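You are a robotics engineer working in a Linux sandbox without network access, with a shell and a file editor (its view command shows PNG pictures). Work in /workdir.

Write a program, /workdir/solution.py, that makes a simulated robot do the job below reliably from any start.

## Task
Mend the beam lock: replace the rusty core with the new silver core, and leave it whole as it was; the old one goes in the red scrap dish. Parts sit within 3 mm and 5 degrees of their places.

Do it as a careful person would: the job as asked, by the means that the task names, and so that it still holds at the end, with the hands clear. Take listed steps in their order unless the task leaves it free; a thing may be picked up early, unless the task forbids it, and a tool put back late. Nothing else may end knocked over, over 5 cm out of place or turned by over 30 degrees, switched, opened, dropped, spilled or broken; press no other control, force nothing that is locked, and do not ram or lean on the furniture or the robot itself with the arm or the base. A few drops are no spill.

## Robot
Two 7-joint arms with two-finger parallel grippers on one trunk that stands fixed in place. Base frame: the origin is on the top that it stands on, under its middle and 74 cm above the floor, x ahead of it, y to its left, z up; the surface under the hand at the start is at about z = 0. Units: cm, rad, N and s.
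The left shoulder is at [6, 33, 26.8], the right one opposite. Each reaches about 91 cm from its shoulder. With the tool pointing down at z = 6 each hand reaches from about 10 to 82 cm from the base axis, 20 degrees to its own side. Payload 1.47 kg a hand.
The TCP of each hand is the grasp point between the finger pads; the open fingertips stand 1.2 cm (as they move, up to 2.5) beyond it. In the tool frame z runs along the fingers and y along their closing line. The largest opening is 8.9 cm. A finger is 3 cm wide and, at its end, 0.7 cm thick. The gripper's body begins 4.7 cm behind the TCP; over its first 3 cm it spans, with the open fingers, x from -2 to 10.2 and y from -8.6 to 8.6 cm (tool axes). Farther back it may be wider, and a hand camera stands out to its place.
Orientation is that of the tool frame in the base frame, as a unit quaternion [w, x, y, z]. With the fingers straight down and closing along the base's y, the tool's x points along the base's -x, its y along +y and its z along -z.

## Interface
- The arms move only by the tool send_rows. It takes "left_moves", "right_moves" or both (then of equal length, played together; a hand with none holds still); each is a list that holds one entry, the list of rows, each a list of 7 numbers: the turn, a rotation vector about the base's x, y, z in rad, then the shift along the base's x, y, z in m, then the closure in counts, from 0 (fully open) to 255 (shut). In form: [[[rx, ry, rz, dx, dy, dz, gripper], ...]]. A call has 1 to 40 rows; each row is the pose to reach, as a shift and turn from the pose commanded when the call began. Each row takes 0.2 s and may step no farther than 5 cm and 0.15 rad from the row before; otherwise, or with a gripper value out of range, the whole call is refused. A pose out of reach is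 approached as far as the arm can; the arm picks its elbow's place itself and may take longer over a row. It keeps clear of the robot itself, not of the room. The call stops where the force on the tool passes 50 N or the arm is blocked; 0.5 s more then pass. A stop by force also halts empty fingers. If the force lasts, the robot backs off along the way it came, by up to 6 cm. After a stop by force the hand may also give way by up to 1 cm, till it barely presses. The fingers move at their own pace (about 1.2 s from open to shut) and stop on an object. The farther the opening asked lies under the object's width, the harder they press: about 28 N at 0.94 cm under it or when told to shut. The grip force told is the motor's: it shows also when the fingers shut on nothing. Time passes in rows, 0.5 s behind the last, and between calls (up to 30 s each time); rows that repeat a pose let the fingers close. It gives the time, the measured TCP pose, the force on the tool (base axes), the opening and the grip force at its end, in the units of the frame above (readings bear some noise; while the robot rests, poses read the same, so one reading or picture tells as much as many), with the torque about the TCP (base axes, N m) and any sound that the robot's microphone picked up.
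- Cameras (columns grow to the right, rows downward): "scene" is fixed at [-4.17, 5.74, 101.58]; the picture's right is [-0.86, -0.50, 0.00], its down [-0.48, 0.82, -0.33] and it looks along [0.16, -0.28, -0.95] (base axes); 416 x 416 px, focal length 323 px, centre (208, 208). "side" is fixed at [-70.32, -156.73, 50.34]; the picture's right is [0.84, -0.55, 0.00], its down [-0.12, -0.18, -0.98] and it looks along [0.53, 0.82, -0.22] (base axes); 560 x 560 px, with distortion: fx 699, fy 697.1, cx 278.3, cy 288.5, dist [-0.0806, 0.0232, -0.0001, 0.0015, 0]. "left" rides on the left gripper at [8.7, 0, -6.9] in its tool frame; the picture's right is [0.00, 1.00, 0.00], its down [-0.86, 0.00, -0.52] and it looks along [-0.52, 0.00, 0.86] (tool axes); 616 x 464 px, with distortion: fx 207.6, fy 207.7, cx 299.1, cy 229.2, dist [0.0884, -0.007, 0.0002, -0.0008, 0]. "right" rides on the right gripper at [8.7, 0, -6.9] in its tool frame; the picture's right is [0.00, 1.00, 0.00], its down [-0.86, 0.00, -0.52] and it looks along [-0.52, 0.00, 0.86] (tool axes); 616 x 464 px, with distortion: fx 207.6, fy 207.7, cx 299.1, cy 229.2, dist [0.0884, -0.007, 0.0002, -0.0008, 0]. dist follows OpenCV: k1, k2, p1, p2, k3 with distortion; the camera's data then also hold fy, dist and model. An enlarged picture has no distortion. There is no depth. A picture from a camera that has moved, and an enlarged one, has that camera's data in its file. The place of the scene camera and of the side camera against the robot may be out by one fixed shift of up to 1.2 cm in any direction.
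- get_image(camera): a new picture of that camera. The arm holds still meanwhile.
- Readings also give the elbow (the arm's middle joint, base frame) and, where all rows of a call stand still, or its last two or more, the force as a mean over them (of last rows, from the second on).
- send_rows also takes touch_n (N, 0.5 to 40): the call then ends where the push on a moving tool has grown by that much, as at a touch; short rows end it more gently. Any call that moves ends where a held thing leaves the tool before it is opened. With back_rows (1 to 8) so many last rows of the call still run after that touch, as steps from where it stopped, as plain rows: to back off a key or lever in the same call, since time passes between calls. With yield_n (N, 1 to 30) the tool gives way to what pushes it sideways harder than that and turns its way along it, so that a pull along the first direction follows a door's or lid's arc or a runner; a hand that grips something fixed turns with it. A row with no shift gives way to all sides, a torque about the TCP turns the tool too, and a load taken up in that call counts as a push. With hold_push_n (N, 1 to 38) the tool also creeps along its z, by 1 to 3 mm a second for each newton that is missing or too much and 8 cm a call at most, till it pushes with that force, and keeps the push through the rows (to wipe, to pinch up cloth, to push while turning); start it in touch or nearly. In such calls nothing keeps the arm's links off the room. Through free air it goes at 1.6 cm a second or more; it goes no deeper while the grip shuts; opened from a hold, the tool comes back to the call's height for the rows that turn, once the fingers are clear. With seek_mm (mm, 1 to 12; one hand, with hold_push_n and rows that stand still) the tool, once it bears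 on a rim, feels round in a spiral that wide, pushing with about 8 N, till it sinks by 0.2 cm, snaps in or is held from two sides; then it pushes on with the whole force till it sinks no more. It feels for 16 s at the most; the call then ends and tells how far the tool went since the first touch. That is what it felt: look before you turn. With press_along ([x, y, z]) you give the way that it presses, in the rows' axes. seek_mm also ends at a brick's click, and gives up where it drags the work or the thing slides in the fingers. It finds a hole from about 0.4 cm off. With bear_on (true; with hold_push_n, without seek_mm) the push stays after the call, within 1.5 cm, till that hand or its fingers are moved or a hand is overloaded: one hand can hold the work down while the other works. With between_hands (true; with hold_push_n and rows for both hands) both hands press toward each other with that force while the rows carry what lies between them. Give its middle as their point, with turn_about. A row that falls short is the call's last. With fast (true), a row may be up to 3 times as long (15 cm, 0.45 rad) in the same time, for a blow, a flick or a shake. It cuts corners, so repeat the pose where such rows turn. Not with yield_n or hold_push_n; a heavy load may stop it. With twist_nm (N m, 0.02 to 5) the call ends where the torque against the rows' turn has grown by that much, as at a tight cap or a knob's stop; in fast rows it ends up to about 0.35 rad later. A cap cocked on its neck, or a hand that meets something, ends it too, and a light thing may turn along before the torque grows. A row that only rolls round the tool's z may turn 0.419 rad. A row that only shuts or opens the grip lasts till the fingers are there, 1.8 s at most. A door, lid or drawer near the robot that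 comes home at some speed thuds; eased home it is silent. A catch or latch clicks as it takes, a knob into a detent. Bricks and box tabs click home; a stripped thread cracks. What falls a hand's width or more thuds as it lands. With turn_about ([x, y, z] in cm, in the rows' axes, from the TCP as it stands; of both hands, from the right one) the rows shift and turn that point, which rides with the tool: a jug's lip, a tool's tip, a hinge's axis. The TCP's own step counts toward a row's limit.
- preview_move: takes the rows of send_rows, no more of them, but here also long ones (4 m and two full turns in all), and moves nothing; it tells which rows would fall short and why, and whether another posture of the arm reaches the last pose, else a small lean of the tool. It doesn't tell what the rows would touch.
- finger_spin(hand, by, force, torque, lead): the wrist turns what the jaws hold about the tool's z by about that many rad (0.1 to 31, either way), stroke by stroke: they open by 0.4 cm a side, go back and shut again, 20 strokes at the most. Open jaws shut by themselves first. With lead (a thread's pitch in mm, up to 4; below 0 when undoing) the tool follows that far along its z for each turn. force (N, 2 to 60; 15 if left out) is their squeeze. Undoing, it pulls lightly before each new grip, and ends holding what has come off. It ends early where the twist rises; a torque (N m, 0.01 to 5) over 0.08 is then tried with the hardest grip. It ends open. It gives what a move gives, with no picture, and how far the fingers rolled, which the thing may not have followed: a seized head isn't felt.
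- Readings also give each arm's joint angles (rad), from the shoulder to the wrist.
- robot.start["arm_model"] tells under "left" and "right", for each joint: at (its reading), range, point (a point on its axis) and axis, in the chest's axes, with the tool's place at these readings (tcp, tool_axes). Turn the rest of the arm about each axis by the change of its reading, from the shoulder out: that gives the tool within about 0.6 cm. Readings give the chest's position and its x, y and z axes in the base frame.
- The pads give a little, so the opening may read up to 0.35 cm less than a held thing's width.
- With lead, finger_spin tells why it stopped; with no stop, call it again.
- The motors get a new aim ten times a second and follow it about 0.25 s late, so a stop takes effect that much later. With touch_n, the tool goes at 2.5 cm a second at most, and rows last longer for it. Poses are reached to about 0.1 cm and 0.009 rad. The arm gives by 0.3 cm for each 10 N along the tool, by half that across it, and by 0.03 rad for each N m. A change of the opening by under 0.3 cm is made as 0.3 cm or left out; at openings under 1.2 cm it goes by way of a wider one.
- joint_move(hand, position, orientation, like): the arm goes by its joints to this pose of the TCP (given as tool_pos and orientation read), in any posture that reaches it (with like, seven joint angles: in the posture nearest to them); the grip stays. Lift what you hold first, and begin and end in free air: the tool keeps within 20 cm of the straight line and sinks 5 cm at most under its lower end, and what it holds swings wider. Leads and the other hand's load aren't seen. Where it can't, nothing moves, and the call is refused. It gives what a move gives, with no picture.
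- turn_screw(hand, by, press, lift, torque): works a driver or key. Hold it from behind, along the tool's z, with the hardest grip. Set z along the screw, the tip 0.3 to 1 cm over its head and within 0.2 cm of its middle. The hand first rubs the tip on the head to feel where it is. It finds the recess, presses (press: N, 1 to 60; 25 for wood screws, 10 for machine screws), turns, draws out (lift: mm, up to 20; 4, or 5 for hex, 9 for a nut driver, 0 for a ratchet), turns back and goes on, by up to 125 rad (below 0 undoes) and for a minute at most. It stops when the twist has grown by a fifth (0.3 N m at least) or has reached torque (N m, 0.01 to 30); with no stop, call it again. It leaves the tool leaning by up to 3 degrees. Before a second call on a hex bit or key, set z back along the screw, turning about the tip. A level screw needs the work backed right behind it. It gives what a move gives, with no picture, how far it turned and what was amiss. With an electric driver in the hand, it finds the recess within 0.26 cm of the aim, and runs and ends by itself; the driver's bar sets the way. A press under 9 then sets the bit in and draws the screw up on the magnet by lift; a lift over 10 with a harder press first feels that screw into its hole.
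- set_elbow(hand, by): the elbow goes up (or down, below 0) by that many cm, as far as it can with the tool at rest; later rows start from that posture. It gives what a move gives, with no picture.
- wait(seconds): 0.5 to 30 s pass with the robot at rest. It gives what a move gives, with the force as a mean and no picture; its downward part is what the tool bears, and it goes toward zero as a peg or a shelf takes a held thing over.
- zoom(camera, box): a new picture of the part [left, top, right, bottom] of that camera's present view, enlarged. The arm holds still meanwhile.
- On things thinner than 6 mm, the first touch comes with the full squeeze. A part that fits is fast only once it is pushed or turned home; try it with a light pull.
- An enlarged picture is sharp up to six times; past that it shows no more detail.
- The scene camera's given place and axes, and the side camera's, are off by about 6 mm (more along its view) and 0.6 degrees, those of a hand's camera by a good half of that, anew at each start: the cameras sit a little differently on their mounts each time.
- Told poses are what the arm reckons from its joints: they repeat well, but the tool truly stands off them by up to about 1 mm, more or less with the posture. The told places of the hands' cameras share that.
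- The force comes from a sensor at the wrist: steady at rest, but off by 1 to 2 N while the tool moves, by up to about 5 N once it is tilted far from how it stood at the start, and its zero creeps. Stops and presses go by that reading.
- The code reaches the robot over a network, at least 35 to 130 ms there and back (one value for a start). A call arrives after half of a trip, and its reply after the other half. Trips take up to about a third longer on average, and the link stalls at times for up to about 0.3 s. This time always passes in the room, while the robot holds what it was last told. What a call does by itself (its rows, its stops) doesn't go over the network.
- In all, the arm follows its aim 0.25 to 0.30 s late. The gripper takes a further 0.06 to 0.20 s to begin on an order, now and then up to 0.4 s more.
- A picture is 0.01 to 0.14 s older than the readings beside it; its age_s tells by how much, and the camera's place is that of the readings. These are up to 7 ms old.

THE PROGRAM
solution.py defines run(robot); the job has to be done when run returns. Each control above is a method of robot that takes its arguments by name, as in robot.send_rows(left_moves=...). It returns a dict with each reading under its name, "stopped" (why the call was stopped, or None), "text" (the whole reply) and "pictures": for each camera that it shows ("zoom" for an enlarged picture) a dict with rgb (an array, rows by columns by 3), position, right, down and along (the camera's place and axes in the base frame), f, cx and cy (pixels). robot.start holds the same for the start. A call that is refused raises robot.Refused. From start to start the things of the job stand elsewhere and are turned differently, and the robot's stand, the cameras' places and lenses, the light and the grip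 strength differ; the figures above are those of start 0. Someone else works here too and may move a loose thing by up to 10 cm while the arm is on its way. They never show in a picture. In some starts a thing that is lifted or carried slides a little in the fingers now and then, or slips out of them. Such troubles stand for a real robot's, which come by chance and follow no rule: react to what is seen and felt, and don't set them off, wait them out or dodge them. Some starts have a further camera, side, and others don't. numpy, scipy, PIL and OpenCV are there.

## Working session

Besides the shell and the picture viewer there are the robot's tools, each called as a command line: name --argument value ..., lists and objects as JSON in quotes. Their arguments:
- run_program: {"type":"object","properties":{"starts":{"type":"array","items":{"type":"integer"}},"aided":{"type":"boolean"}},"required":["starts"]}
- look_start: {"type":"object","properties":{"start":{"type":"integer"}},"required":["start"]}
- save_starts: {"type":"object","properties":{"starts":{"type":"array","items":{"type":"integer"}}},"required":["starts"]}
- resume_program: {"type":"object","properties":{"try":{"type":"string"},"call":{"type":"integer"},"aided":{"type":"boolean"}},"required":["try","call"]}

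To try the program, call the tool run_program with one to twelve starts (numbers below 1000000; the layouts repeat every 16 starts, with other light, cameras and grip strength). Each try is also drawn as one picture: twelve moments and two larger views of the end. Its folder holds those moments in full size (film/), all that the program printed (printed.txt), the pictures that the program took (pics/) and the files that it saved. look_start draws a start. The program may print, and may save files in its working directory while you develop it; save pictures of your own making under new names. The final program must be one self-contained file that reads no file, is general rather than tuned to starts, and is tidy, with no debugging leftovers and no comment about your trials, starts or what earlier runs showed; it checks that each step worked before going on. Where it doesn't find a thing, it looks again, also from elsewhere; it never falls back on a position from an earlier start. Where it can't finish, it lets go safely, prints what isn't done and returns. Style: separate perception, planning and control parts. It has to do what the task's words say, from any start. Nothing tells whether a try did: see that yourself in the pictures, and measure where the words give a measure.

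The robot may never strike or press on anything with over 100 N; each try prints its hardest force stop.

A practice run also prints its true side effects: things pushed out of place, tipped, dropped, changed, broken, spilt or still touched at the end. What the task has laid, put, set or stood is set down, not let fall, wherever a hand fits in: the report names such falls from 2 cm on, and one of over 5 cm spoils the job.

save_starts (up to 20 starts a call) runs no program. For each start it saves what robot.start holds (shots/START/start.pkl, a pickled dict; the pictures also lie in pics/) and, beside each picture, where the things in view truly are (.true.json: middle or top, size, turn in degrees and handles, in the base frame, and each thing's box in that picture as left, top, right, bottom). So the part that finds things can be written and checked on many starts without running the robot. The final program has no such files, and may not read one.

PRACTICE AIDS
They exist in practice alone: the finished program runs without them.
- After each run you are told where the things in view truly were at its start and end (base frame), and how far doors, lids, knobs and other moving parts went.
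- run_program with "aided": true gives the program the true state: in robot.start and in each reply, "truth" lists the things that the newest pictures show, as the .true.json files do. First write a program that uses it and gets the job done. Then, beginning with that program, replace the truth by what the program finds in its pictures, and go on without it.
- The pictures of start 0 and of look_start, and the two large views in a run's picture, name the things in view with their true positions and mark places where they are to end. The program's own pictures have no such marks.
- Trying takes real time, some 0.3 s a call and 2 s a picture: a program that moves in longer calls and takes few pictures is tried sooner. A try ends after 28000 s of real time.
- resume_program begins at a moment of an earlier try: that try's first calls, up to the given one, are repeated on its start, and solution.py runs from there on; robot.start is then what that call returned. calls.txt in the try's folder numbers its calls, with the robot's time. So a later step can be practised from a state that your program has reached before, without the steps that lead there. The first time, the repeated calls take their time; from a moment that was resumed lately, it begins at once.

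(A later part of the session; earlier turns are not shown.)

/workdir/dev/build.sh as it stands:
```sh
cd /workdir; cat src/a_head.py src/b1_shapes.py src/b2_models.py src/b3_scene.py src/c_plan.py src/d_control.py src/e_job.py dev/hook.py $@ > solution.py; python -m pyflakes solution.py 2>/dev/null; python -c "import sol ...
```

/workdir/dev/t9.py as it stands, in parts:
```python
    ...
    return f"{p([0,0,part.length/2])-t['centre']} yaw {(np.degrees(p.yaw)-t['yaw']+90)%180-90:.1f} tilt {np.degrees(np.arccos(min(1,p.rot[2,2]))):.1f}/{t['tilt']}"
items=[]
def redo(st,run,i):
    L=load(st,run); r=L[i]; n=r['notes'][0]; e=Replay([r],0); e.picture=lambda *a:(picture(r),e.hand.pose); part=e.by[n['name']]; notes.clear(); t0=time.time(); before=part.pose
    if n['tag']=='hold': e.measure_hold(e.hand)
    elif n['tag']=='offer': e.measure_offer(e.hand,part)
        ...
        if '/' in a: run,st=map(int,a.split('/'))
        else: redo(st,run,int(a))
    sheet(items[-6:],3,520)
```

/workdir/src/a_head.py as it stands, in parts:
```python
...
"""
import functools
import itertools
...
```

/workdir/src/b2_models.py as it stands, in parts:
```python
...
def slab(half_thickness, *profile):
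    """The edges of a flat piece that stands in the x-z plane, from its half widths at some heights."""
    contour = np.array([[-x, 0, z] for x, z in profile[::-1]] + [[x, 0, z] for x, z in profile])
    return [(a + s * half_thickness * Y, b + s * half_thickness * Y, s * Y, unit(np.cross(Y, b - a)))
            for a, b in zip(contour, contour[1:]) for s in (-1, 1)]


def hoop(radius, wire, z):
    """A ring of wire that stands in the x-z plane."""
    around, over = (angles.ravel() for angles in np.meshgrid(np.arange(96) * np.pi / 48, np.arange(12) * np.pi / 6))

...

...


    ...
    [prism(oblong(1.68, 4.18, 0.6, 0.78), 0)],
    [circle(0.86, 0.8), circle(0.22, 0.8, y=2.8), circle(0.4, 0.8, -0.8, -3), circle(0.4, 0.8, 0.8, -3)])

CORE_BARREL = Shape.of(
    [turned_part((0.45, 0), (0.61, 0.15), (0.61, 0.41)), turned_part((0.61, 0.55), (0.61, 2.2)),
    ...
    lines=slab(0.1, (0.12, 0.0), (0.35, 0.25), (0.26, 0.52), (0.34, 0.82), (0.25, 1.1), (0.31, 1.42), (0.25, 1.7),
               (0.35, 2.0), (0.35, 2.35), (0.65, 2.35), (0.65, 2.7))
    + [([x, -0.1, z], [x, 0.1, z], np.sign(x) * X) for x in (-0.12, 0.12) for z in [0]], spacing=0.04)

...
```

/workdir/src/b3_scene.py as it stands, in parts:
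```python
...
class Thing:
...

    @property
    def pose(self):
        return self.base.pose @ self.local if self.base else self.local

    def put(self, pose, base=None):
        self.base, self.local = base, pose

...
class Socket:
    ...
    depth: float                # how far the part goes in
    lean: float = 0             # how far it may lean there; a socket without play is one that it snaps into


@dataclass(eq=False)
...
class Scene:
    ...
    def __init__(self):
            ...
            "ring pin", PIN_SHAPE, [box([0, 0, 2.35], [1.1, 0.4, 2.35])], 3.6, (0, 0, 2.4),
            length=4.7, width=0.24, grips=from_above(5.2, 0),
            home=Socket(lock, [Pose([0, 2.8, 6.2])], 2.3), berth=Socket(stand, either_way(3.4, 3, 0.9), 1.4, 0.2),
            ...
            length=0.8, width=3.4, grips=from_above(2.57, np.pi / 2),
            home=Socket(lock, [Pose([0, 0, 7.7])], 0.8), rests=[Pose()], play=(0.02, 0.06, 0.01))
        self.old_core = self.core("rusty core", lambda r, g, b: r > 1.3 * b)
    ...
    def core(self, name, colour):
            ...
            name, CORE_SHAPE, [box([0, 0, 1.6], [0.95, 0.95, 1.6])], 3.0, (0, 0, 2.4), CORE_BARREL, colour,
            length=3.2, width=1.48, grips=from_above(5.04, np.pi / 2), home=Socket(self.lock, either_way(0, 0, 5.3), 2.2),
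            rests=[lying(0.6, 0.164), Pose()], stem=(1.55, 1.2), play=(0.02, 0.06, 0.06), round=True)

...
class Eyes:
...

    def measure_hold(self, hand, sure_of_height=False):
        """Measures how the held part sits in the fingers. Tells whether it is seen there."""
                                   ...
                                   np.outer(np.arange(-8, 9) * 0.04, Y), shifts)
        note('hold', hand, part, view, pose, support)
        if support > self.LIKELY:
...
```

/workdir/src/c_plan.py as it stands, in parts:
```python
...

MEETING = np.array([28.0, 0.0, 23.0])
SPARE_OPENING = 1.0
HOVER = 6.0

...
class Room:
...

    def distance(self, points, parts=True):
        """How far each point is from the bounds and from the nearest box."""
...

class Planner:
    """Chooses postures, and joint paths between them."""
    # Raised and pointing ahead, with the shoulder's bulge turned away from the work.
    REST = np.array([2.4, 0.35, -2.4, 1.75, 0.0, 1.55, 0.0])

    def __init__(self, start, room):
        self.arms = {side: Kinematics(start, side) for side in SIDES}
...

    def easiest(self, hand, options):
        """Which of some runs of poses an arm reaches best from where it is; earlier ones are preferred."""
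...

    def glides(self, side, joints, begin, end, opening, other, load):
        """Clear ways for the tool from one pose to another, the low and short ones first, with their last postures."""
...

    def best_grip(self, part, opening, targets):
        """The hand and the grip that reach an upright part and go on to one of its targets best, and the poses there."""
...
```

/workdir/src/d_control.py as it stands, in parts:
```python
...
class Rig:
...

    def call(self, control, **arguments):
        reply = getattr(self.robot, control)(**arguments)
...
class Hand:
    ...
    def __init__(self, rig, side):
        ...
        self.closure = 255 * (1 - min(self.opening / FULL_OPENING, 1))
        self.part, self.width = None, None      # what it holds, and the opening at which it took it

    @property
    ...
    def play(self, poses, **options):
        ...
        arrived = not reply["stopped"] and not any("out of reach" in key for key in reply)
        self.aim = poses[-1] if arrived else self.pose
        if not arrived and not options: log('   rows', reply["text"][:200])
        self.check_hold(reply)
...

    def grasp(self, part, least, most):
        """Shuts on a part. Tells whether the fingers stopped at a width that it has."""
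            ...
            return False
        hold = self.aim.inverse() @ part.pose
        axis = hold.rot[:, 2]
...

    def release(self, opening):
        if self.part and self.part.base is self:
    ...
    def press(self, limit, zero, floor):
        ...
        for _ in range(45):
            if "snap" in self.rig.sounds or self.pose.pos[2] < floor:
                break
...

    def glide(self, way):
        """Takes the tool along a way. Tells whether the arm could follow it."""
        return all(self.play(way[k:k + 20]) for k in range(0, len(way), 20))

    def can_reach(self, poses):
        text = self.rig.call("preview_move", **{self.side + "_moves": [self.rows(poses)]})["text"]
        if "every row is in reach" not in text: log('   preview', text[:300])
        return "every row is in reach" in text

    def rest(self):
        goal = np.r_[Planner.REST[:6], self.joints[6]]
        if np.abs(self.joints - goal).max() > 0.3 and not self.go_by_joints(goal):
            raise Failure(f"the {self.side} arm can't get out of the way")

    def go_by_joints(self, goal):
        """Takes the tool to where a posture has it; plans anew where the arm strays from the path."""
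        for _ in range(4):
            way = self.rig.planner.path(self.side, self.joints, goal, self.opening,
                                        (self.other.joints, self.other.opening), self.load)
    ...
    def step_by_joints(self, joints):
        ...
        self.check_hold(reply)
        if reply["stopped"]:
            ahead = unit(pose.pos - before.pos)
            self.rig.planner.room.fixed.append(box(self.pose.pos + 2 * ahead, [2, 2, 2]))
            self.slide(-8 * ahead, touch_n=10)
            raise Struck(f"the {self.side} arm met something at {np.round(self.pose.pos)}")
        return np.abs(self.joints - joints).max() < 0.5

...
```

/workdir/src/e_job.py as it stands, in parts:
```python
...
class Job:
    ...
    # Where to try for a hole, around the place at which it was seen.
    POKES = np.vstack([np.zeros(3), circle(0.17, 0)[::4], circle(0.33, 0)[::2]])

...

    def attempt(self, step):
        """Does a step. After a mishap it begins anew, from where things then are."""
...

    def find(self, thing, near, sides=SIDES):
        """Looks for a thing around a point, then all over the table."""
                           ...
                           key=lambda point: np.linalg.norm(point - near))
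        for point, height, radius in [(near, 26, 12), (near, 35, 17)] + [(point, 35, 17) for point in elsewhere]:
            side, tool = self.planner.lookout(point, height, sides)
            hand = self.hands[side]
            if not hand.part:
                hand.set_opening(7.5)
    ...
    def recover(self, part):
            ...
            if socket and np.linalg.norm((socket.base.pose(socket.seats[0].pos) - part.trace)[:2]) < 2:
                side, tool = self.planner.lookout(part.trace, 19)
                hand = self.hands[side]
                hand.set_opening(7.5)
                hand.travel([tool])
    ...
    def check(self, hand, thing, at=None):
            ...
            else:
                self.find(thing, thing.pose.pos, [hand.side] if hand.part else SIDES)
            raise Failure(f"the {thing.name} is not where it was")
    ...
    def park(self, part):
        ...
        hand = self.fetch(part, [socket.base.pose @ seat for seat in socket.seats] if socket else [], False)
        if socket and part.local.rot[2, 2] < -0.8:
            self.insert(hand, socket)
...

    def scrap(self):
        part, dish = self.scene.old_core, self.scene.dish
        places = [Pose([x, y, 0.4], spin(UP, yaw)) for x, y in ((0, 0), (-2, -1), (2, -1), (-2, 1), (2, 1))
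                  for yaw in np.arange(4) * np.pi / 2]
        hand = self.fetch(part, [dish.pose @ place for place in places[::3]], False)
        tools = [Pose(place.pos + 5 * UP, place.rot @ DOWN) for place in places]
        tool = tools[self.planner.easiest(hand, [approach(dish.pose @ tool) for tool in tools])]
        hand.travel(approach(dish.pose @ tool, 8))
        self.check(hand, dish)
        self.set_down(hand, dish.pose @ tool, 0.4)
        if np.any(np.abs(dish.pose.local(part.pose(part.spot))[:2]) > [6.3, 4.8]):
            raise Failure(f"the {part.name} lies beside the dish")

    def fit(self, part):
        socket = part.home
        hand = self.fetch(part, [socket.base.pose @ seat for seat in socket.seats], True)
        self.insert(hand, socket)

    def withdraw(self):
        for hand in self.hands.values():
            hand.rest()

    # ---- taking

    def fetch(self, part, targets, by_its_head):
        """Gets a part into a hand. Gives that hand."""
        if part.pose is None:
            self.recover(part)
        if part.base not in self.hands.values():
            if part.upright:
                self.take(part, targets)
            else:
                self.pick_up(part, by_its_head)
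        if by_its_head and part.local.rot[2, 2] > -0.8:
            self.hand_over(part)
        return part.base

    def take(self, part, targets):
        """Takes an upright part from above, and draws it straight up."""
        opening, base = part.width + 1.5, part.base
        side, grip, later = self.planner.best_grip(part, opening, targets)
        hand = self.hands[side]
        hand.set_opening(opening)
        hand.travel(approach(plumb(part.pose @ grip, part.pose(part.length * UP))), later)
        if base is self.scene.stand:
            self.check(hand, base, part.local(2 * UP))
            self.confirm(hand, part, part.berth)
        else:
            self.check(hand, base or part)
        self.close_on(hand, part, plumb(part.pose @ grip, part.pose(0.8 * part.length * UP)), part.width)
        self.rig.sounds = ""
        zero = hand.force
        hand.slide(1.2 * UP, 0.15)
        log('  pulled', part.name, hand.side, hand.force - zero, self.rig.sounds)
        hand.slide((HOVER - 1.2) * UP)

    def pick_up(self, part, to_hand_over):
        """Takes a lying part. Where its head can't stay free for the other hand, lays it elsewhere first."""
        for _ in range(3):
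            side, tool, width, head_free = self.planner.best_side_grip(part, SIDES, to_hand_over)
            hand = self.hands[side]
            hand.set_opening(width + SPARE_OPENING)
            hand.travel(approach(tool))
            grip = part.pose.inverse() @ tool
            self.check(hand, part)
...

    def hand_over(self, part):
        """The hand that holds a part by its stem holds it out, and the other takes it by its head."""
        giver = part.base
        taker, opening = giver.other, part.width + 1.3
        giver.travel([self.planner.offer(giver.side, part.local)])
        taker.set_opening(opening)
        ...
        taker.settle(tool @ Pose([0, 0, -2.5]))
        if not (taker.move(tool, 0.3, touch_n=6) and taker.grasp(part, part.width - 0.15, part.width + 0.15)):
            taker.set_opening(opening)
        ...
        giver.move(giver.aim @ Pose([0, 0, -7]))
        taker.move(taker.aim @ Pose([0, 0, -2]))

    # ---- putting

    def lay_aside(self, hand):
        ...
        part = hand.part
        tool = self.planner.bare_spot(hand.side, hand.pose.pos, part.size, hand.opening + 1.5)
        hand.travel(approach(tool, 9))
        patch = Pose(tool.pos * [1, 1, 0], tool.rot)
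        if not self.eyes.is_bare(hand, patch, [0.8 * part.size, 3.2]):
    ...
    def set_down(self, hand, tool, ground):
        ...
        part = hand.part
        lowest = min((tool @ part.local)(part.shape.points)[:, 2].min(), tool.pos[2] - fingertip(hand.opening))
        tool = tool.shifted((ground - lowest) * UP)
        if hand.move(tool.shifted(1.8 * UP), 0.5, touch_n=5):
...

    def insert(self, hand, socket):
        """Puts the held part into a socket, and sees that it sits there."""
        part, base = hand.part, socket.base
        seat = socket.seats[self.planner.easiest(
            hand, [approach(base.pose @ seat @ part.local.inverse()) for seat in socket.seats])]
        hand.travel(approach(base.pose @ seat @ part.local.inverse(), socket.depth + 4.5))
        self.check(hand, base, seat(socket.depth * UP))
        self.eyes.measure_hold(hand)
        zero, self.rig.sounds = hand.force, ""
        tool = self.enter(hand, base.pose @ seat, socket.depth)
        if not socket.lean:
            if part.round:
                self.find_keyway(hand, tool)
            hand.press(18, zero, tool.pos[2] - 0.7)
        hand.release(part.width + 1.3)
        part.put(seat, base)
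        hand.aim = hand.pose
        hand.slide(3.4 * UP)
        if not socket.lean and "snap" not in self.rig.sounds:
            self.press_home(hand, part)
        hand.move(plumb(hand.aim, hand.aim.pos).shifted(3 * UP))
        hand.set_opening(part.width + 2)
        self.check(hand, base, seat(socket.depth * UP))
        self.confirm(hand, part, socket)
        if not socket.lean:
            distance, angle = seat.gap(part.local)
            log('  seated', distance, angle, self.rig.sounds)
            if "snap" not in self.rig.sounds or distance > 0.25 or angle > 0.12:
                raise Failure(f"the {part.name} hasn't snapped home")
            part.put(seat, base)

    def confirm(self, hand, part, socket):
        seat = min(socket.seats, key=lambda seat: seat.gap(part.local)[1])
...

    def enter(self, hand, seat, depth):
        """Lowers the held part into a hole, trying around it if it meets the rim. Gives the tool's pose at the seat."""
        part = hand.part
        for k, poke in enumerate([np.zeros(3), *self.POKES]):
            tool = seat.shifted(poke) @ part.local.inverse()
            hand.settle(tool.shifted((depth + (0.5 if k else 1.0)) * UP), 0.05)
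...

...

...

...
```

View /workdir/dev/m.png

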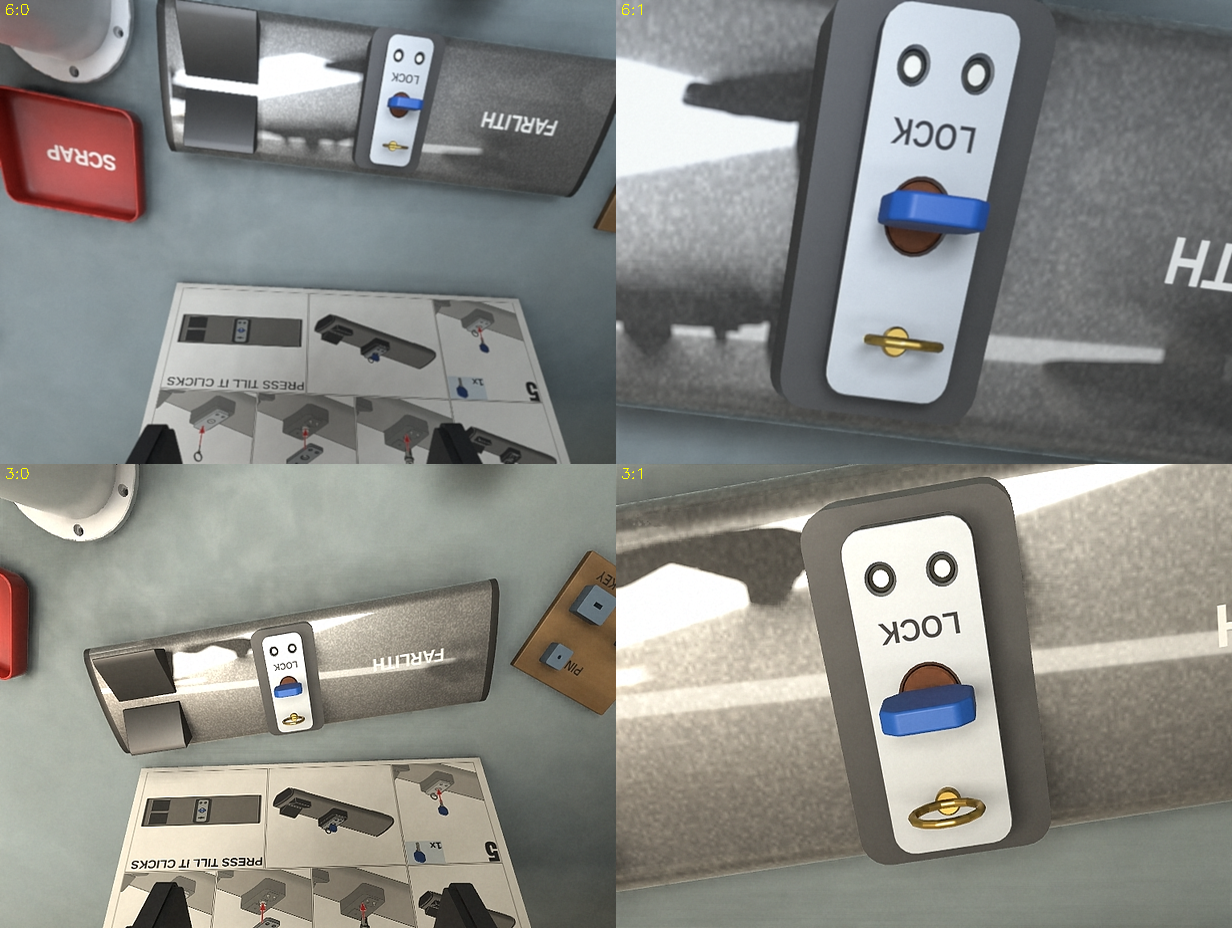

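```bash
cd /workdir && python - <<'E'
def cut(s,a,b,new):
    i=s.index(a); j=s.index(b,i) if b else len(s); return s[:i]+new+s[j:]
def rep(s,a,b):
    assert a in s,a; return s.replace(a,b)
p='src/b2_models.py'; s=open(p).read()
s=cut(s,"    contour = np.array([[-x","def hoop",'''    contour = np.array([[-x, 0, z] for x, z in profile[::-1]] + [[x, 0, z] for x, z in profile])
    normals, half = unit(np.cross(np.diff(contour, axis=0), Y)), half_thickness * Y
    return ([(a + s * half, b + s * half, s * Y, normal) for a, b, normal in zip(contour, contour[1:], normals) for s in (-1, 1)]
            + [(a - half, a + half, one, two) for a, one, two in zip(contour[1:], normals, normals[1:])])


''')
s=rep(s,'''(0.65, 2.7))
    + [([x, -0.1, z], [x, 0.1, z], np.sign(x) * X) for x in (-0.12, 0.12) for z in [0]], spacing=0.04)''','''(0.65, 2.7)), spacing=0.04)''')
open(p,'w').write(s)

p='src/b3_scene.py'; s=open(p).read()
s=rep(s,'''    lean: float = 0             # how far it may lean there; a socket without play is one that it snaps into
''','''    lean: float = 0             # how far it may lean there
    snaps: bool = False
''')
s=rep(s,"[Pose([0, 0, 7.7])], 0.8), rests=[Pose()], play=(0.02, 0.06, 0.01))","[Pose([0, 0, 7.7])], 0.8, snaps=True),\n            rests=[Pose(), Pose([0, 0, 0.8], DOWN)], play=(0.02, 0.06, 0.01))")
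s=rep(s,"grips=from_above(5.04, np.pi / 2), home=Socket(self.lock, either_way(0, 0, 5.3), 2.2),","grips=from_above(5.04, np.pi / 2),\n            home=Socket(self.lock, either_way(0, 0, 5.3), 2.2, snaps=True),")
s=rep(s,"from_above(5.2, 0)","from_above(5.4, 0)")
s=cut(s,"    def measure_hold(","        note('hold'",'''    def measure_hold(self, hand, sure_of_height):
        """Measures how the held part sits in the fingers. Tells whether it is seen there.

        A shift along the line of sight hardly shows: the part is taken to have kept its height, or else its lean."""
        part = hand.part
        view = self.view(hand, part.pose([0, 0, 0.45 * part.length]), 0.9 * part.size, [part])
        doubts = [0.3, 0.04, 0.012, *part.play] if sure_of_height else [0.012, 0.04, 0.4, *np.multiply(part.play, [1, 0.15, 1])]
        pose, support = self.match(view, part, part.pose, hand.pose @ Pose([0, 0, 1.5]), doubts,
                                   np.outer(np.arange(-8, 9) * 0.04, Y), grid(0.9, 0.06, hand.pose.rot.T[[0, 2]]))
''')
open(p,'w').write(s)

p='src/b2_models.py'; s=open(p).read()
s=rep(s,'''    [circle(0.86, 0.8), circle(0.22, 0.8, y=2.8), circle(0.4, 0.8, -0.8, -3), circle(0.4, 0.8, 0.8, -3)])''','''    [circle(0.86, 0.8), circle(0.22, 0.8, y=2.8), circle(0.4, 0.8, -0.8, -3), circle(0.4, 0.8, 0.8, -3)])
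PLATE_SHAPE += Shape.of(
    rims=[circle(0.86, 0.0), circle(0.22, 0.0, y=2.8), circle(0.4, 0.0, -0.8, -3), circle(0.4, 0.0, 0.8, -3)]).at(Pose(rot=DOWN))''')
open(p,'w').write(s)

p='src/c_plan.py'; s=open(p).read()
s=rep(s,"MEETING = np.array([28.0, 0.0, 23.0])\n","")
s=cut(s,"    def easiest(","    def glides(",'''    def ease(self, hand, poses):
        """How well an arm reaches some poses, above all without a change of its posture: 1 at the best."""
        direct = self.rate(hand.side, hand.joints[None], poses, hand.opening, None)[1][0]
        merit = direct if direct > 0.5 else self.merit(hand.side, poses, hand.opening)
        return min(merit, 0.5) + np.clip(direct, -0.2, 0.5)

''')
s=cut(s,"    def best_grip(",None,'''    def elbow_room(self, part, tool, width):
        """The least gap between the things around a part and a gripper that opens over it."""
        balls = np.vstack([finger_balls(min(width + SPARE_OPENING, FULL_OPENING)), HAND_BALLS + [0, 0, 0, 0.5]])
        return (self.room.to_things(tool(balls[:, :3]) + 0.3 * UP, but=part) - balls[:, 3]).min()

    def top_grip(self, part, targets):
        """The hand and the grip that reach an upright part and go on to one of its targets best, and the poses there."""
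        options, opening = [], part.width + 1.5
        for side, grip in itertools.product(SIDES, part.grips):
            poses = approach(part.pose @ grip)
            if part.base is None and self.elbow_room(part, poses[-1], part.width) < 0.1:
                continue
            joints = self.starts(side, poses, opening)[0]
            for later in [approach(target @ grip) for target in targets] or [[]]:
                there = self.merit(side, later, opening) if later else 1
                if len(joints) and there > -1:
                    worth = self.worth(side, joints, poses, later, opening, None).max()
                    options.append((worth + min(there, 0.4), side, grip, later))
        return max(options, key=lambda entry: entry[0])[1:] if options else None

    @staticmethod
    def loose_grips(part):
        """Ways to take a part that lies about: the tool's pose, the width, and the kind of hold that it gives."""
        axis = part.pose.rot[:, 2 if part.stem else 1]
        frame = Pose.level(*part.pose.pos[:2], 0, np.arctan2(axis[1], axis[0]))
        points = frame.local(part.pose(part.shape.points))
        (first, _, lowest), (last, _, _) = points.min(0), points.max(0)
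        if part.stem:
            ways = [(part.stem[0] - back, 0, 0, 0, part.stem[1], Hold.END) for back in (1.5, 1.8, 2.1)]
        else:
            ways = [(along, 0, 0, 0, part.width, Hold.END) for along in (-3.6, 3.6) if not part.upright]
        for middle, lean in itertools.product(np.arange(first + 1, last + 0.7, 0.6), (0, -0.45, 0.45)):
            near = np.abs(points[:, 0] - middle) < (0.8 if lean else 1.6)
            ways.append((middle, 0, 0, lean, 2 * np.abs(points[near, 1]).max(), Hold.BODY))
        ways += [((first + last) / 2, aside, np.pi / 2, 0, last - first, Hold.BODY) for aside in (0, -1.1, 1.1)]
        for (along, aside, turn, lean, width, hold), half_turn in itertools.product(ways, (0, np.pi)):
            low_point = Pose([along, aside, lowest + 0.1], spin(UP, turn + half_turn) @ DOWN).turned(Y, lean)
            yield frame @ low_point @ Pose([1.3 * np.sign(lean), 0, -fingertip(width)]), width, hold

    def loose_grip(self, part, to_hand_over):
        """The hand and the grip that have room at a lying part; if it can be, one that lets the other hand take it."""
        ranked, middle = [], part.pose([0, 0, part.length / 2])
        for tool, width, hold in self.loose_grips(part):
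            room = self.elbow_room(part, tool, width)
            rank = (min(room, 0.3) - 0.04 * np.linalg.norm((tool.pos - middle)[:2]) - 2 * (1 + tool.rot[2, 2]) - 0.03 * width
                    - 0.1 * (tool.rot[:, 0] @ part.pose.rot[:, 2] > 0.5) + (hold is Hold.END and to_hand_over and room > 0.15))
            if room > -0.1:
                ranked.append((rank, tool, width, hold))
        options = []
        for rank, tool, width, hold in sorted(ranked, key=lambda entry: -entry[0])[:30]:
            if options and rank + 1.1 < max(entry[0] for entry in options) + 0.1:
                break
            for side in SIDES:
                merit = self.merit(side, approach(tool), width + SPARE_OPENING)
                if merit > -0.1:
                    options.append((rank + 3 * min(merit, 0.35) + 0.05 * merit, side, tool, width, hold))
        if not options:
            raise Failure(f"the fingers find no room at the {part.name}")
        return max(options, key=lambda entry: entry[0])[1:]

    def bare_spot(self, hand, radius):
        """A pose of the tool, at the slant at which it took its part, over a spot with room for a radius around it."""
        spots = grid(60, 2) + [0, self.room.scene.lock.pose.pos[1], 0]
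        spots = spots[(spots[:, 0] > 12) & (spots[:, 0] < 48)]
        columns = np.min([np.linalg.norm((spots - arm.shoulder)[:, :2], axis=1) for arm in self.arms.values()], 0)
        room = np.minimum(self.room.distance(spots + 0.5 * UP, floor=False), columns - 8)
        cost = np.linalg.norm((spots - hand.pose.pos)[:, :2], axis=1) + 15 * np.maximum(radius + 2 - room, 0)
        options, tried = [], []
        for k in np.argsort(cost):
            if len(tried) < 12 and all(np.linalg.norm(spots[k] - old) > 5 for old in tried):
                tried.append(spots[k])
                for yaw in np.array([0, 1, -1, 2, -2, 3, -3, 4]) * np.pi / 4:
                    tool = Pose(spots[k] + 2.7 * UP, spin(UP, yaw) @ hand.slant)
                    options.append((self.ease(hand, approach(tool)) - 0.005 * cost[k] - 0.02 * abs(yaw), tool))
                    if options[-1][0] > 0.9 - 0.005 * cost[k]:
                        return tool
        return max(options, key=lambda entry: entry[0])[1]

    def lookout(self, point, height, hands):
        """A hand and a pose of its tool from which its camera looks down on a point."""
        options = []
        for away in (0, 6, 12):
            place = np.r_[point[:2] + away * unit(np.subtract([27, 0], point[:2]) + 1e-6), height]
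            for hand, yaw in itertools.product(hands, np.arange(4) * np.pi / 2):
                tool = Pose(place, spin(UP, yaw) @ DOWN)
                options.append((self.ease(hand, [tool]) - 0.03 * away - 0.01 * yaw
                                - 0.002 * np.linalg.norm(place - hand.pose.pos), hand, tool))
            if max(entry[0] for entry in options) > 0.75:
                break
        return max(options, key=lambda entry: entry[0])[1:]

    def offer(self, giver):
        """The tool's pose for holding a part out to the other hand, with both tools leaning about alike."""
        part, options = giver.part, []
        theirs = -part.local.rot[:, 2]
        apart = unit(UP - theirs)
        up = 0.3 * X * (theirs[2] < -0.8) - (UP + theirs)
        up, aside = unit(up - apart * (up @ apart)), apart * (1 if giver.side == "right" else -1)
        for k, (place, lean) in enumerate(itertools.product(self.MEETINGS, (0, -0.5, 0.5))):
            rot = spin(Y, lean) @ np.array([np.cross(aside, up), aside, up])
            tool = Pose(place - rot @ part.local.pos, rot)
            grip = self.head_grip(part, tool)
            options.append((self.ease(giver, [tool]) + 2 * min(self.merit(
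                giver.other.side, [grip @ Pose([0, 0, -5]), grip], part.width + 1.3), 0.5) - 0.02 * k, tool))
            if options[-1][0] > 1.7:
                break
        return max(options, key=lambda entry: entry[0])[1]

    @staticmethod
    def head_grip(part, giver, near=None):
        """How to take the head of a part that a tool at a pose holds out: with the camera away from that tool."""
        tools = [giver @ part.local @ grip for grip in part.grips]
        if part.round:
            away = tools[0].rot.T @ giver.rot[:, 2]
            return tools[0].turned(UP, np.arctan2(away[1], away[0]))
        if near:
            return min(tools, key=lambda tool: tool.gap(near)[1])
        return max(tools, key=lambda tool: tool.rot[:, 0] @ (X + UP))
''')
s=rep(s,'''    REST = np.array([2.4, 0.35, -2.4, 1.75, 0.0, 1.55, 0.0])
''','''    REST = np.array([2.4, 0.35, -2.4, 1.75, 0.0, 1.55, 0.0])
    MEETINGS = np.array([[28, 0, 23], [30, 0, 30], [36, 0, 36]])
''')
s=cut(s,"    def distance(self, points","class Planner",'''    def distance(self, points, parts=True, floor=True):
        """How far each point is from the bounds and from the nearest box."""
        to_bounds = np.minimum(points - self.low, self.high - points)[..., :3 if floor else 2].min(-1)
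        return np.minimum(to_bounds, self.to_things(points, parts))


''')
s=rep(s,"SPARE_OPENING = 1.0\n",'''class Hold(enum.Enum):
    """How a part sits in a hand."""
    HEAD = "ready to be fitted"
    END = "so that the other hand can take it by its head"
    BODY = "only good for moving it"


SPARE_OPENING = 1.0
''')
open(p,'w').write(s)
p='src/a_head.py'; s=open(p).read(); s=rep(s,"import functools","import enum\nimport functools"); open(p,'w').write(s)

p='src/d_control.py'; s=open(p).read()
s=rep(s,'''        self.part, self.width = None, None      # what it holds, and the opening at which it took it
''','''        self.part, self.hold = None, None       # what it holds, and how
        self.width, self.slant = None, DOWN     # the opening and the tool's axes as it took that
        self.stopped = None
''')
s=rep(s,"    def grasp(self, part, least, most):","    def grasp(self, part, hold, least, most):")
s=cut(s,"        hold = self.aim.inverse() @ part.pose","    def release(",'''        local = self.aim.inverse() @ part.pose
        if hold is not Hold.BODY:       # the pads bring the part's axis into their middle plane
            axis = local.rot[:, 2]
            squared = Rotation.from_rotvec(np.cross(axis, unit(axis * [1, 0, 1]))).as_matrix()
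            local = Pose(local.pos * [1, 0, 1], squared @ local.rot)
        self.slant = self.aim.rot if self.aim.rot[2, 2] < -0.85 else DOWN
        part.put(local, self)
        self.part, self.hold, self.width = part, hold, self.opening
        return True

''')
s=rep(s,'''        self.aim = poses[-1] if arrived else self.pose
''','''        self.aim, self.stopped = poses[-1] if arrived else self.pose, reply["stopped"]
''')
s=cut(s,"    def glide(self, way):","    def can_reach",'''    def glide(self, way):
        """Takes the tool along a way. Tells whether the arm could follow it."""
        for k in range(0, len(way), 20):
            if not self.play(way[k:k + 20]):
                if self.stopped:
                    nearest = min(range(1, len(way)), key=lambda j: way[j].gap(self.pose)[0])
                    self.give_way(way[nearest].pos - way[nearest - 1].pos)
                return False
        return True

    def give_way(self, motion):
        """Backs off from something that stopped the arm, and keeps clear of that place from now on."""
        ahead, place = unit(motion - 1e-3 * UP), self.pose.pos
        self.rig.planner.room.fixed.append(box(place + 3 * ahead, [1, 1, 1]))
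        self.slide(-5 * ahead, touch_n=10)
        raise Struck(f"the {self.side} arm met something at {np.round(place)}")

''')
s=cut(s,'''        if reply["stopped"]:
            ahead''',"        return np.abs(self.joints - joints)",'''        if reply["stopped"]:
            self.give_way(pose.pos - before.pos)
''')
open(p,'w').write(s)

p='src/e_job.py'; s=open(p).read()
s=rep(s,"circle(0.17, 0)[::4], circle(0.33, 0)[::2]])","circle(0.15, 0)[::4], circle(0.28, 0)[2::4]])")
s=rep(s,'''    def attempt(self, step):''','''    def do(self):
        """Does the steps in their order. Gives the names of those that aren't done, and why."""
        steps = self.steps()
        for k, (name, step) in enumerate(steps):
            log(name)
            try:
                self.attempt(step)
            except (Failure, self.rig.robot.Refused) as trouble:
                self.give_up()
                return [name for name, _ in steps[k:]], trouble
        return [], None

    def give_up(self):
        """Sets down what the hands hold and takes them away, as far as that can be done."""
        for step in [functools.partial(self.let_go, hand) for hand in self.hands.values()] + [self.withdraw]:
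            with contextlib.suppress(Failure, self.rig.robot.Refused):
                self.attempt(step)

    def attempt(self, step):''')
s=rep(s,"    def find(self, thing, near, sides=SIDES):","    def find(self, thing, near):")
s=rep(s,'''        for point, height, radius in [(near, 26, 12), (near, 35, 17)] + [(point, 35, 17) for point in elsewhere]:
            side, tool = self.planner.lookout(point, height, sides)
            hand = self.hands[side]
''','''        hands = [hand for hand in self.hands.values() if hand.part] or self.hands.values()
        for point, height, radius in [(near, 26, 12), (near, 35, 17)] + [(point, 35, 17) for point in elsewhere]:
            hand, tool = self.planner.lookout(point, height, hands)
''')
s=rep(s,'''                side, tool = self.planner.lookout(part.trace, 19)
                hand = self.hands[side]
''','''                hand, tool = self.planner.lookout(part.trace, 19, self.hands.values())
''')
s=rep(s,"self.find(thing, thing.pose.pos, [hand.side] if hand.part else SIDES)","self.find(thing, thing.pose.pos)")
s=rep(s,"        if socket and part.local.rot[2, 2] < -0.8:","        if socket and hand.hold is Hold.HEAD:")
s=cut(s,"    def scrap(self):","    def fit(self",'''    def scrap(self):
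        part, dish = self.scene.old_core, self.scene.dish

        def in_dish():
            return np.all(np.abs(dish.pose.local(part.pose(part.spot))) < [6.3, 4.8, 3.5])

        if part.pose is None:
            self.recover(part)
        if part.base is None and in_dish():
            return
        places = [Pose([x, y, 0.4], spin(UP, yaw)) for x, y in ((0, 0), (-2, -1), (2, 1), (2, -1), (-2, 1))
                  for yaw in np.arange(4) * np.pi / 2]
        hand = self.fetch(part, [dish.pose @ place for place in places[:4]], False)
        tool = max((Pose(place.pos + 5 * UP, place.rot @ hand.slant) for place in places),
                   key=lambda tool: self.planner.ease(hand, approach(dish.pose @ tool)) - 0.1 * np.linalg.norm(tool.pos[:2]))
        hand.travel(approach(dish.pose @ tool, 8))
        self.check(hand, dish)
        self.set_down(hand, dish.pose @ tool, 0.4)
        if not in_dish():
            raise Failure(f"the {part.name} lies beside the dish")

''')
s=rep(s,'''    # ---- taking
''','''    def let_go(self, hand):
        if hand.part:
            self.lay_aside(hand)

    # ---- taking
''')
s=cut(s,"    def fetch(self","    def hand_over(",'''    def fetch(self, part, targets, by_its_head):
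        """Gets a part into a hand; where it can't be taken as it is needed, lays it elsewhere first. Gives that hand."""
        for _ in range(4):
            if part.pose is None:
                self.recover(part)
            if part.base not in self.hands.values():
                grip = part.upright and self.planner.top_grip(part, targets)
                if grip:
                    self.take(part, *grip)
                elif part.base:
                    raise Failure(f"no hand reaches the {part.name}")
                else:
                    self.pick_up(part, by_its_head)
            if by_its_head and part.base.hold is Hold.END:
                self.hand_over(part)
            if part.base.hold is Hold.HEAD or not by_its_head:
                return part.base
            self.lay_aside(part.base)
        raise Failure(f"the {part.name} can't be taken by its head")

    def take(self, part, side, grip, later):
        """Takes an upright part from above, and draws it straight up."""
        hand, base = self.hands[side], part.base
        hand.set_opening(part.width + (1.5 if base else SPARE_OPENING))
        hand.travel(approach(plumb(part.pose @ grip, part.pose(part.length * UP))), later)
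        if base is self.scene.stand:
            self.check(hand, base, part.local(2 * UP))
            self.confirm(hand, part, part.berth)
        else:
            self.check(hand, base or part)
        self.close_on(hand, part, plumb(part.pose @ grip, part.pose(0.8 * part.length * UP)), part.width, Hold.HEAD)
        self.rig.sounds = ""
        zero = hand.force
        hand.slide(1.2 * UP, 0.15)
        log('  pulled', part.name, hand.side, hand.force - zero, self.rig.sounds)
        hand.slide((HOVER - 1.2) * UP)
        if base is self.scene.stand:
            self.eyes.measure_hold(hand, sure_of_height=True)

    def pick_up(self, part, to_hand_over):
        """Takes a part that lies about."""
        side, tool, width, hold = self.planner.loose_grip(part, to_hand_over)
        hand, before = self.hands[side], part.pose
        hand.set_opening(width + SPARE_OPENING)
        hand.travel(approach(tool))
        self.check(hand, part)
        turn = rotvec(part.pose.rot @ before.rot.T)[2]
        log('  pick', side, part.pose.local(tool.pos), tool.rot[2, 2], width, hold)
        self.close_on(hand, part, Pose(part.pose(before.local(tool.pos)), spin(UP, turn) @ tool.rot), width, hold)
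        hand.slide(HOVER * UP)

    def close_on(self, hand, part, tool, width, hold):
        opening, slack = hand.opening, 0.06 + width * (0.35 if hold is Hold.BODY else 0.14)
        hand.settle(tool.shifted(3 * UP))
        hand.move(tool, 0.4, touch_n=5)
        log('   closing', hand.pose.pos - tool.pos, hand.stopped)
        if hand.stopped and hand.pose.pos[2] < tool.pos[2] + 0.3:       # the fingertips are on the ground
            hand.move(hand.pose.shifted(0.08 * UP))
        if hand.stopped or not hand.grasp(part, hold, width - slack, width + slack):
            hand.set_opening(opening)
            hand.move(tool.shifted(HOVER * UP))
            raise Failure(f"the fingers missed the {part.name}")

''')
s=rep(s,'''The hand that holds a part by its stem holds it out''','''The hand that holds a part by its end holds it out''')
s=rep(s,"self.planner.offer(giver.side, part.local)","self.planner.offer(giver)")
s=rep(s,"taker.grasp(part, part.width - 0.15, part.width + 0.15)","taker.grasp(part, Hold.HEAD, part.width - 0.15, part.width + 0.15)")
s=rep(s,'''        taker.move(taker.aim @ Pose([0, 0, -2]))
''','''        taker.move(taker.aim @ Pose([0, 0, -2]))
        self.eyes.measure_hold(taker, sure_of_height=True)
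''')
s=rep(s,"self.planner.bare_spot(hand.side, hand.pose.pos, part.size, hand.opening + 1.5)","self.planner.bare_spot(hand, part.size)")
s=rep(s,"patch = Pose(tool.pos * [1, 1, 0], tool.rot)","patch = plumb(tool, (tool @ part.local)([0, 0, part.length / 2])).shifted(-tool.pos[2] * UP)")
s=rep(s,'''        lowest = min((tool @ part.local)(part.shape.points)[:, 2].min(), tool.pos[2] - fingertip(hand.opening))
''','''        tips = [[x, 0, fingertip(hand.opening)] for x in (-1.3, 1.3)]
        lowest = tool(np.vstack([part.local(part.shape.points), tips]))[:, 2].min()
''')
s=cut(s,"    def insert(self","    def confirm(",'''    def insert(self, hand, socket):
        """Puts the held part into a socket, and sees that it sits there."""
        part, base = hand.part, socket.base
        seat = max(socket.seats, key=lambda seat: self.planner.ease(hand, approach(base.pose @ seat @ part.local.inverse())))
        hand.travel(approach(base.pose @ seat @ part.local.inverse(), socket.depth + 4.5))
        self.check(hand, base, seat(socket.depth * UP))
        self.eyes.measure_hold(hand, sure_of_height=False)
        zero, self.rig.sounds = hand.force, ""
        floor = self.enter(hand, base.pose @ seat, socket.depth).pos[2] - 0.7
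        if socket is part.home:
            hand.press(18 if socket.snaps else 10, zero, floor)
        if part.round and not self.rig.snapped:
            self.find_keyway(hand, zero, floor)
        hand.release(part.width + 1.3)
        part.put(seat, base)
        hand.aim = hand.pose
        hand.slide(3.4 * UP)
        if socket.snaps and not self.rig.snapped:
            self.press_home(hand, part)
        hand.move(plumb(hand.aim, hand.aim.pos).shifted(3 * UP))
        hand.set_opening(part.width + 2)
        self.check(hand, base, seat(socket.depth * UP))
        self.confirm(hand, part, socket)
        if socket is part.home:
            distance, angle = seat.gap(part.local)
            log('  seated', distance, angle, self.rig.sounds)
            if (socket.snaps and not self.rig.snapped) or distance > 0.3 or angle > 0.12:
                raise Failure(f"the {part.name} isn't home")
            part.put(seat, base)

''')
s=cut(s,"    def enter(self","    def press_home(",'''    def enter(self, hand, seat, depth):
        """Lowers the held part into a hole, trying around it if it meets the rim. Gives the tool's pose at the seat."""
        part = hand.part
        for k, poke in enumerate([np.zeros(3), *self.POKES]):
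            tool = seat.shifted(poke) @ part.local.inverse()
            hand.settle(tool.shifted((depth + (0.5 if k else 1.0)) * UP), 0.05)
            touched = hand.feel_down(tool.pos[2] - 0.8)
            short = hand.pose.pos[2] - tool.pos[2]
            log('  insert', part.name, poke, short, self.rig.sounds)
            if touched and short < depth / 2:
                return tool
            hand.slide((depth + 0.8 - min(short, depth)) * UP, 0.3)
            if not touched:
                break
            if k == 0:      # it stood on the rim, which tells how far it sticks out of the fingers
                part.local = part.local.shifted(np.clip(short - depth, -0.25, 1) * UP)
                hand.slide(3 * UP)
                self.eyes.measure_hold(hand, sure_of_height=True)
        hand.slide(4 * UP)
        raise Failure(f"the {part.name} doesn't find its hole")

    def find_keyway(self, hand, zero, floor):
        """Turns a core to and fro under a light push until its lugs catch in their slots, then pushes again."""
        first, axis = hand.pose.shifted(-0.15 * UP), Pose(hand.part.pose.pos)
        for angles in (np.arange(0, 0.2, 0.02), np.arange(0.18, -0.2, -0.02), np.arange(-0.18, 0.01, 0.02)):
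            if not hand.play([nudged(first, axis, [0, 0, 0, 0, 0, angle]) for angle in angles], twist_nm=0.1):
                hand.move(nudged(hand.aim, axis, [0, 0, 0, 0, 0, 2 * (angles[0] - angles[1])]))
                break
        log('   twisted', rotvec(hand.pose.rot @ first.rot.T), hand.pose.pos - first.pos)
        hand.press(18, zero, floor)

''')
s=cut(s,"def run(robot):",None,'''def run(robot):
    undone, trouble = Job(robot).do()
    if undone:
        print(f"Stopped because {trouble}. Not done: {'; '.join(undone)}.")
    else:
        print("The new core is in the lock, the lock is whole again, and the rusty core is in the scrap dish.")
''')
open(p,'w').write(s)
p='src/a_head.py'; s=open(p).read(); s=rep(s,"import enum","import contextlib\nimport enum"); open(p,'w').write(s)
p='src/d_control.py'; s=open(p).read()
s=rep(s,'''    def call(self, control''','''    @property
    def snapped(self):
        return "snap" in self.sounds

    def call(self, control''')
s=rep(s,'if "snap" in self.rig.sounds or','if self.rig.snapped or')
open(p,'w').write(s)
E
sh dev/build.sh; cd dev; sed -i 's/e.measure_hold(e.hand)/e.measure_hold(e.hand,MODE)/; s/^items=\[\]/items=[]; MODE=False/; s/        else: redo(st,run,int(a))/        elif a=="h": MODE=True\n        else: redo(st,run,int(a))/' t9.py; python t9.py 22/3 15 27 22/6 13 23 21/2 14 19 34 h 22/3 15 27 22/6 13 23 21/2 14 19 20 34
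```

```text
3 15 hold key 0.61 [-0.01 -0.1   0.17] yaw -0.1 tilt 0.8/0 prior [-0.01 -0.08  0.05] yaw 0.1 tilt 0.3/0 tip [-0.01 -0.    5.43] 0.6
3 27 hold ring pin 0.67 [-0.11  0.05  0.09] yaw 0.1 tilt 0.5/0 prior [-0.11  0.03  0.04] yaw 0.2 tilt 0.1/0 tip [-0.02  0.    5.15] 0.4
6 13 hold key 0.53 [-0.    0.01 -0.02] yaw -0.5 tilt 0.5/0 prior [-0.01  0.02  0.06] yaw 0.2 tilt 0.1/0 tip [-0.01  0.02  5.63] 0.5
6 23 hold ring pin 0.72 [-0.12  0.01  0.06] yaw -0.4 tilt 0.8/0 prior [-0.12  0.04  0.03] yaw 0.1 tilt 0.1/0 tip [-0.01  0.    5.17] 0.4
2 14 hold key 0.53 [-0.05  0.05  0.03] yaw -0.5 tilt 1.0/1 prior [-0.05  0.05 -0.06] yaw 0.5 tilt 0.3/1 tip [0.   0.03 5.46] 0.5
2 19 hold ring pin 0.63 [-0.1   0.09  0.01] yaw -1.6 tilt 1.0/0 prior [-0.07  0.1  -0.04] yaw -0.2 tilt 0.2/0 tip [-0.01 -0.    5.15] 0.4
2 34 hold new core 0.56 [-0.09  0.01 -0.19] yaw -1.5 tilt 1.2/2 prior [-0.06  0.02  0.01] yaw -10.7 tilt 0.2/2 tip [-0.06 -0.    5.24] 1.1
3 15 hold key 0.62 [ 0.09 -0.11  0.05] yaw -0.1 tilt 0.8/0 prior [-0.01 -0.08  0.05] yaw 0.1 tilt 0.3/0 tip [-0.1  -0.    5.55] 0.5
3 27 hold ring pin 0.68 [-0.08  0.04  0.04] yaw -0.0 tilt 1.1/0 prior [-0.11  0.03  0.04] yaw 0.2 tilt 0.1/0 tip [-0.07  0.    5.2 ] 0.4
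6 13 hold key 0.53 [-0.02  0.01  0.06] yaw -0.6 tilt 1.1/0 prior [-0.01  0.02  0.06] yaw 0.2 tilt 0.1/0 tip [-0.03  0.02  5.55] 0.5
6 23 hold ring pin 0.72 [-0.1   0.01  0.03] yaw -0.4 tilt 0.8/0 prior [-0.12  0.04  0.03] yaw 0.1 tilt 0.1/0 tip [-0.02  0.    5.2 ] 0.5
2 14 hold key 0.54 [-0.04  0.   -0.06] yaw 0.0 tilt 1.3/1 prior [-0.05  0.05 -0.06] yaw 0.5 tilt 0.3/1 tip [-0.02  0.03  5.55] 0.5
2 19 hold ring pin 0.66 [-0.08  0.16 -0.04] yaw -1.2 tilt 3.0/0 prior [-0.07  0.1  -0.04] yaw -0.2 tilt 0.2/0 tip [-0.05 -0.03  5.2 ] 0.4
2 20 hold ring pin 0.64 [ 0.01 -0.    0.09] yaw -1.2 tilt 6.5/7 prior [ 0.07 -0.3   0.01] yaw -0.4 tilt 0.1/7 tip [-0.59 -0.02  5.07] 0.4
2 34 hold new core 0.62 [0.06 0.06 0.03] yaw -0.7 tilt 2.2/2 prior [-0.06  0.02  0.01] yaw -10.7 tilt 0.2/2 tip [0.07 0.01 5.02] 1.1
```

```bash
cd /workdir && sed -i 's/rests=\[Pose(), Pose(\[0, 0, 0.8\], DOWN)\], play/rests=[Pose()], play/' src/b3_scene.py && sh dev/build.sh
```

```text
(no output)
```

run_program --starts '[3,1]' --aided true

```text
start 3: the program ran to its end; ended at 564 s after 418 calls; force stops 0; side effects: none; picture: runs/023_start3/film.png
truly, at the start (base frame, cm): carrier beam middle [23.5, -13.8, 4.2], turned -81.0 degrees; new silver core middle [26.5, 28.1, 0.9], turned -83.0 degrees; retaining plate middle [23.5, -13.8, 8.1], turned -81.0 degrees; ring pin middle [26.3, -13.4, 8.5], turned -81.0 degrees; blue key middle [23.5, -13.8, 8.8], turned -81.0 degrees; rusty core middle [23.5, -13.8, 6.9], turned -81.0 degrees; scrap dish top [17.3, -47.2, 0.4], turned -112.0 degrees; beam lock leaflet middle [43.8, -11.5, 13.3], turned -88.0 degrees; red scrap dish middle [17.3, -47.2, 1.5], turned -112.0 degrees; core stand middle [20.5, 18.2,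 1.2], turned -114.0 degrees; green t-shirt middle [31.3, -74.7, 4.1], its own corners (two of the hem, then the upper outer ends) [[44.4, -74.8, 0.3], [29.7, -77.1, 0.2], [40.9, -64.2, 0.1], [39.8, -81.4, 0.1]], the middle of its top edge [18.2, -72.1, 0.8], 13% lying open
truly, at the end (base frame, cm): carrier beam middle [23.5, -13.8, 4.2], turned -81.0 degrees; new silver core middle [23.5, -13.8, 6.9], turned 99.0 degrees; retaining plate middle [23.5, -13.8, 8.1], turned -81.0 degrees; ring pin middle [26.2, -13.4, 8.6], turned -82.0 degrees; blue key middle [23.5, -13.7, 8.8], turned -82.0 degrees; rusty core middle [17.4, -47.1, 2.0], turned 166.0 degrees; scrap dish top [17.3, -47.2, 0.4], turned -112.0 degrees; beam lock leaflet middle [43.8, -11.5, 13.3], turned -88.0 degrees
The new core is in the lock, the lock is whole again, and the rusty core is in the scrap dish.
 cpu 53

start 1: the program ran to its end; ended at 654 s after 495 calls; force stops 0; side effects: none; picture: runs/023_start1/film.png
truly, at the start (base frame, cm): carrier beam middle [20.5, 17.7, 4.2], turned -96.0 degrees; new silver core middle [25.8, 54.3, 0.9], turned -13.0 degrees; retaining plate middle [20.5, 17.7, 8.1], turned -96.0 degrees; ring pin middle [23.3, 17.4, 8.5], turned -96.0 degrees; blue key middle [20.5, 17.7, 8.8], turned -96.0 degrees; rusty core middle [20.5, 17.7, 6.9], turned -96.0 degrees; scrap dish top [12.8, -15.2, 0.4], turned -87.0 degrees; beam lock leaflet middle [41.9, 21.6, 13.3], turned -83.0 degrees; core stand middle [19.8, 46.5, 1.2], turned -88.0 degrees
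truly, at the end (base frame, cm): carrier beam middle [20.5, 17.7, 4.2], turned -96.0 degrees; new silver core middle [20.5, 17.7, 6.9], turned 85.0 degrees; retaining plate middle [20.5, 17.7, 8.1], turned -96.0 degrees; ring pin middle [23.3, 17.4, 8.6], turned -95.0 degrees; blue key middle [20.5, 17.6, 8.8], turned -95.0 degrees; rusty core middle [12.8, -15.1, 2.0], turned 87.0 degrees; scrap dish top [12.8, -15.2, 0.4], turned -87.0 degrees; beam lock leaflet middle [41.9, 21.6, 13.3], turned -83.0 degrees; green t-shirt middle [31.3, -44.7, 4.1], its own corners (two of the hem, then the upper outer ends) [[44.4, -44.8, 0.3], [29.7, -47.1, 0.2], [40.9, -34.2, 0.1], [39.8, -51.4, 0.1]], the middle of its top edge [18.2, -42.1, 0.8], 13% lying open
The new core is in the lock, the lock is whole again, and the rusty core is in the scrap dish.
 cpu 66
```

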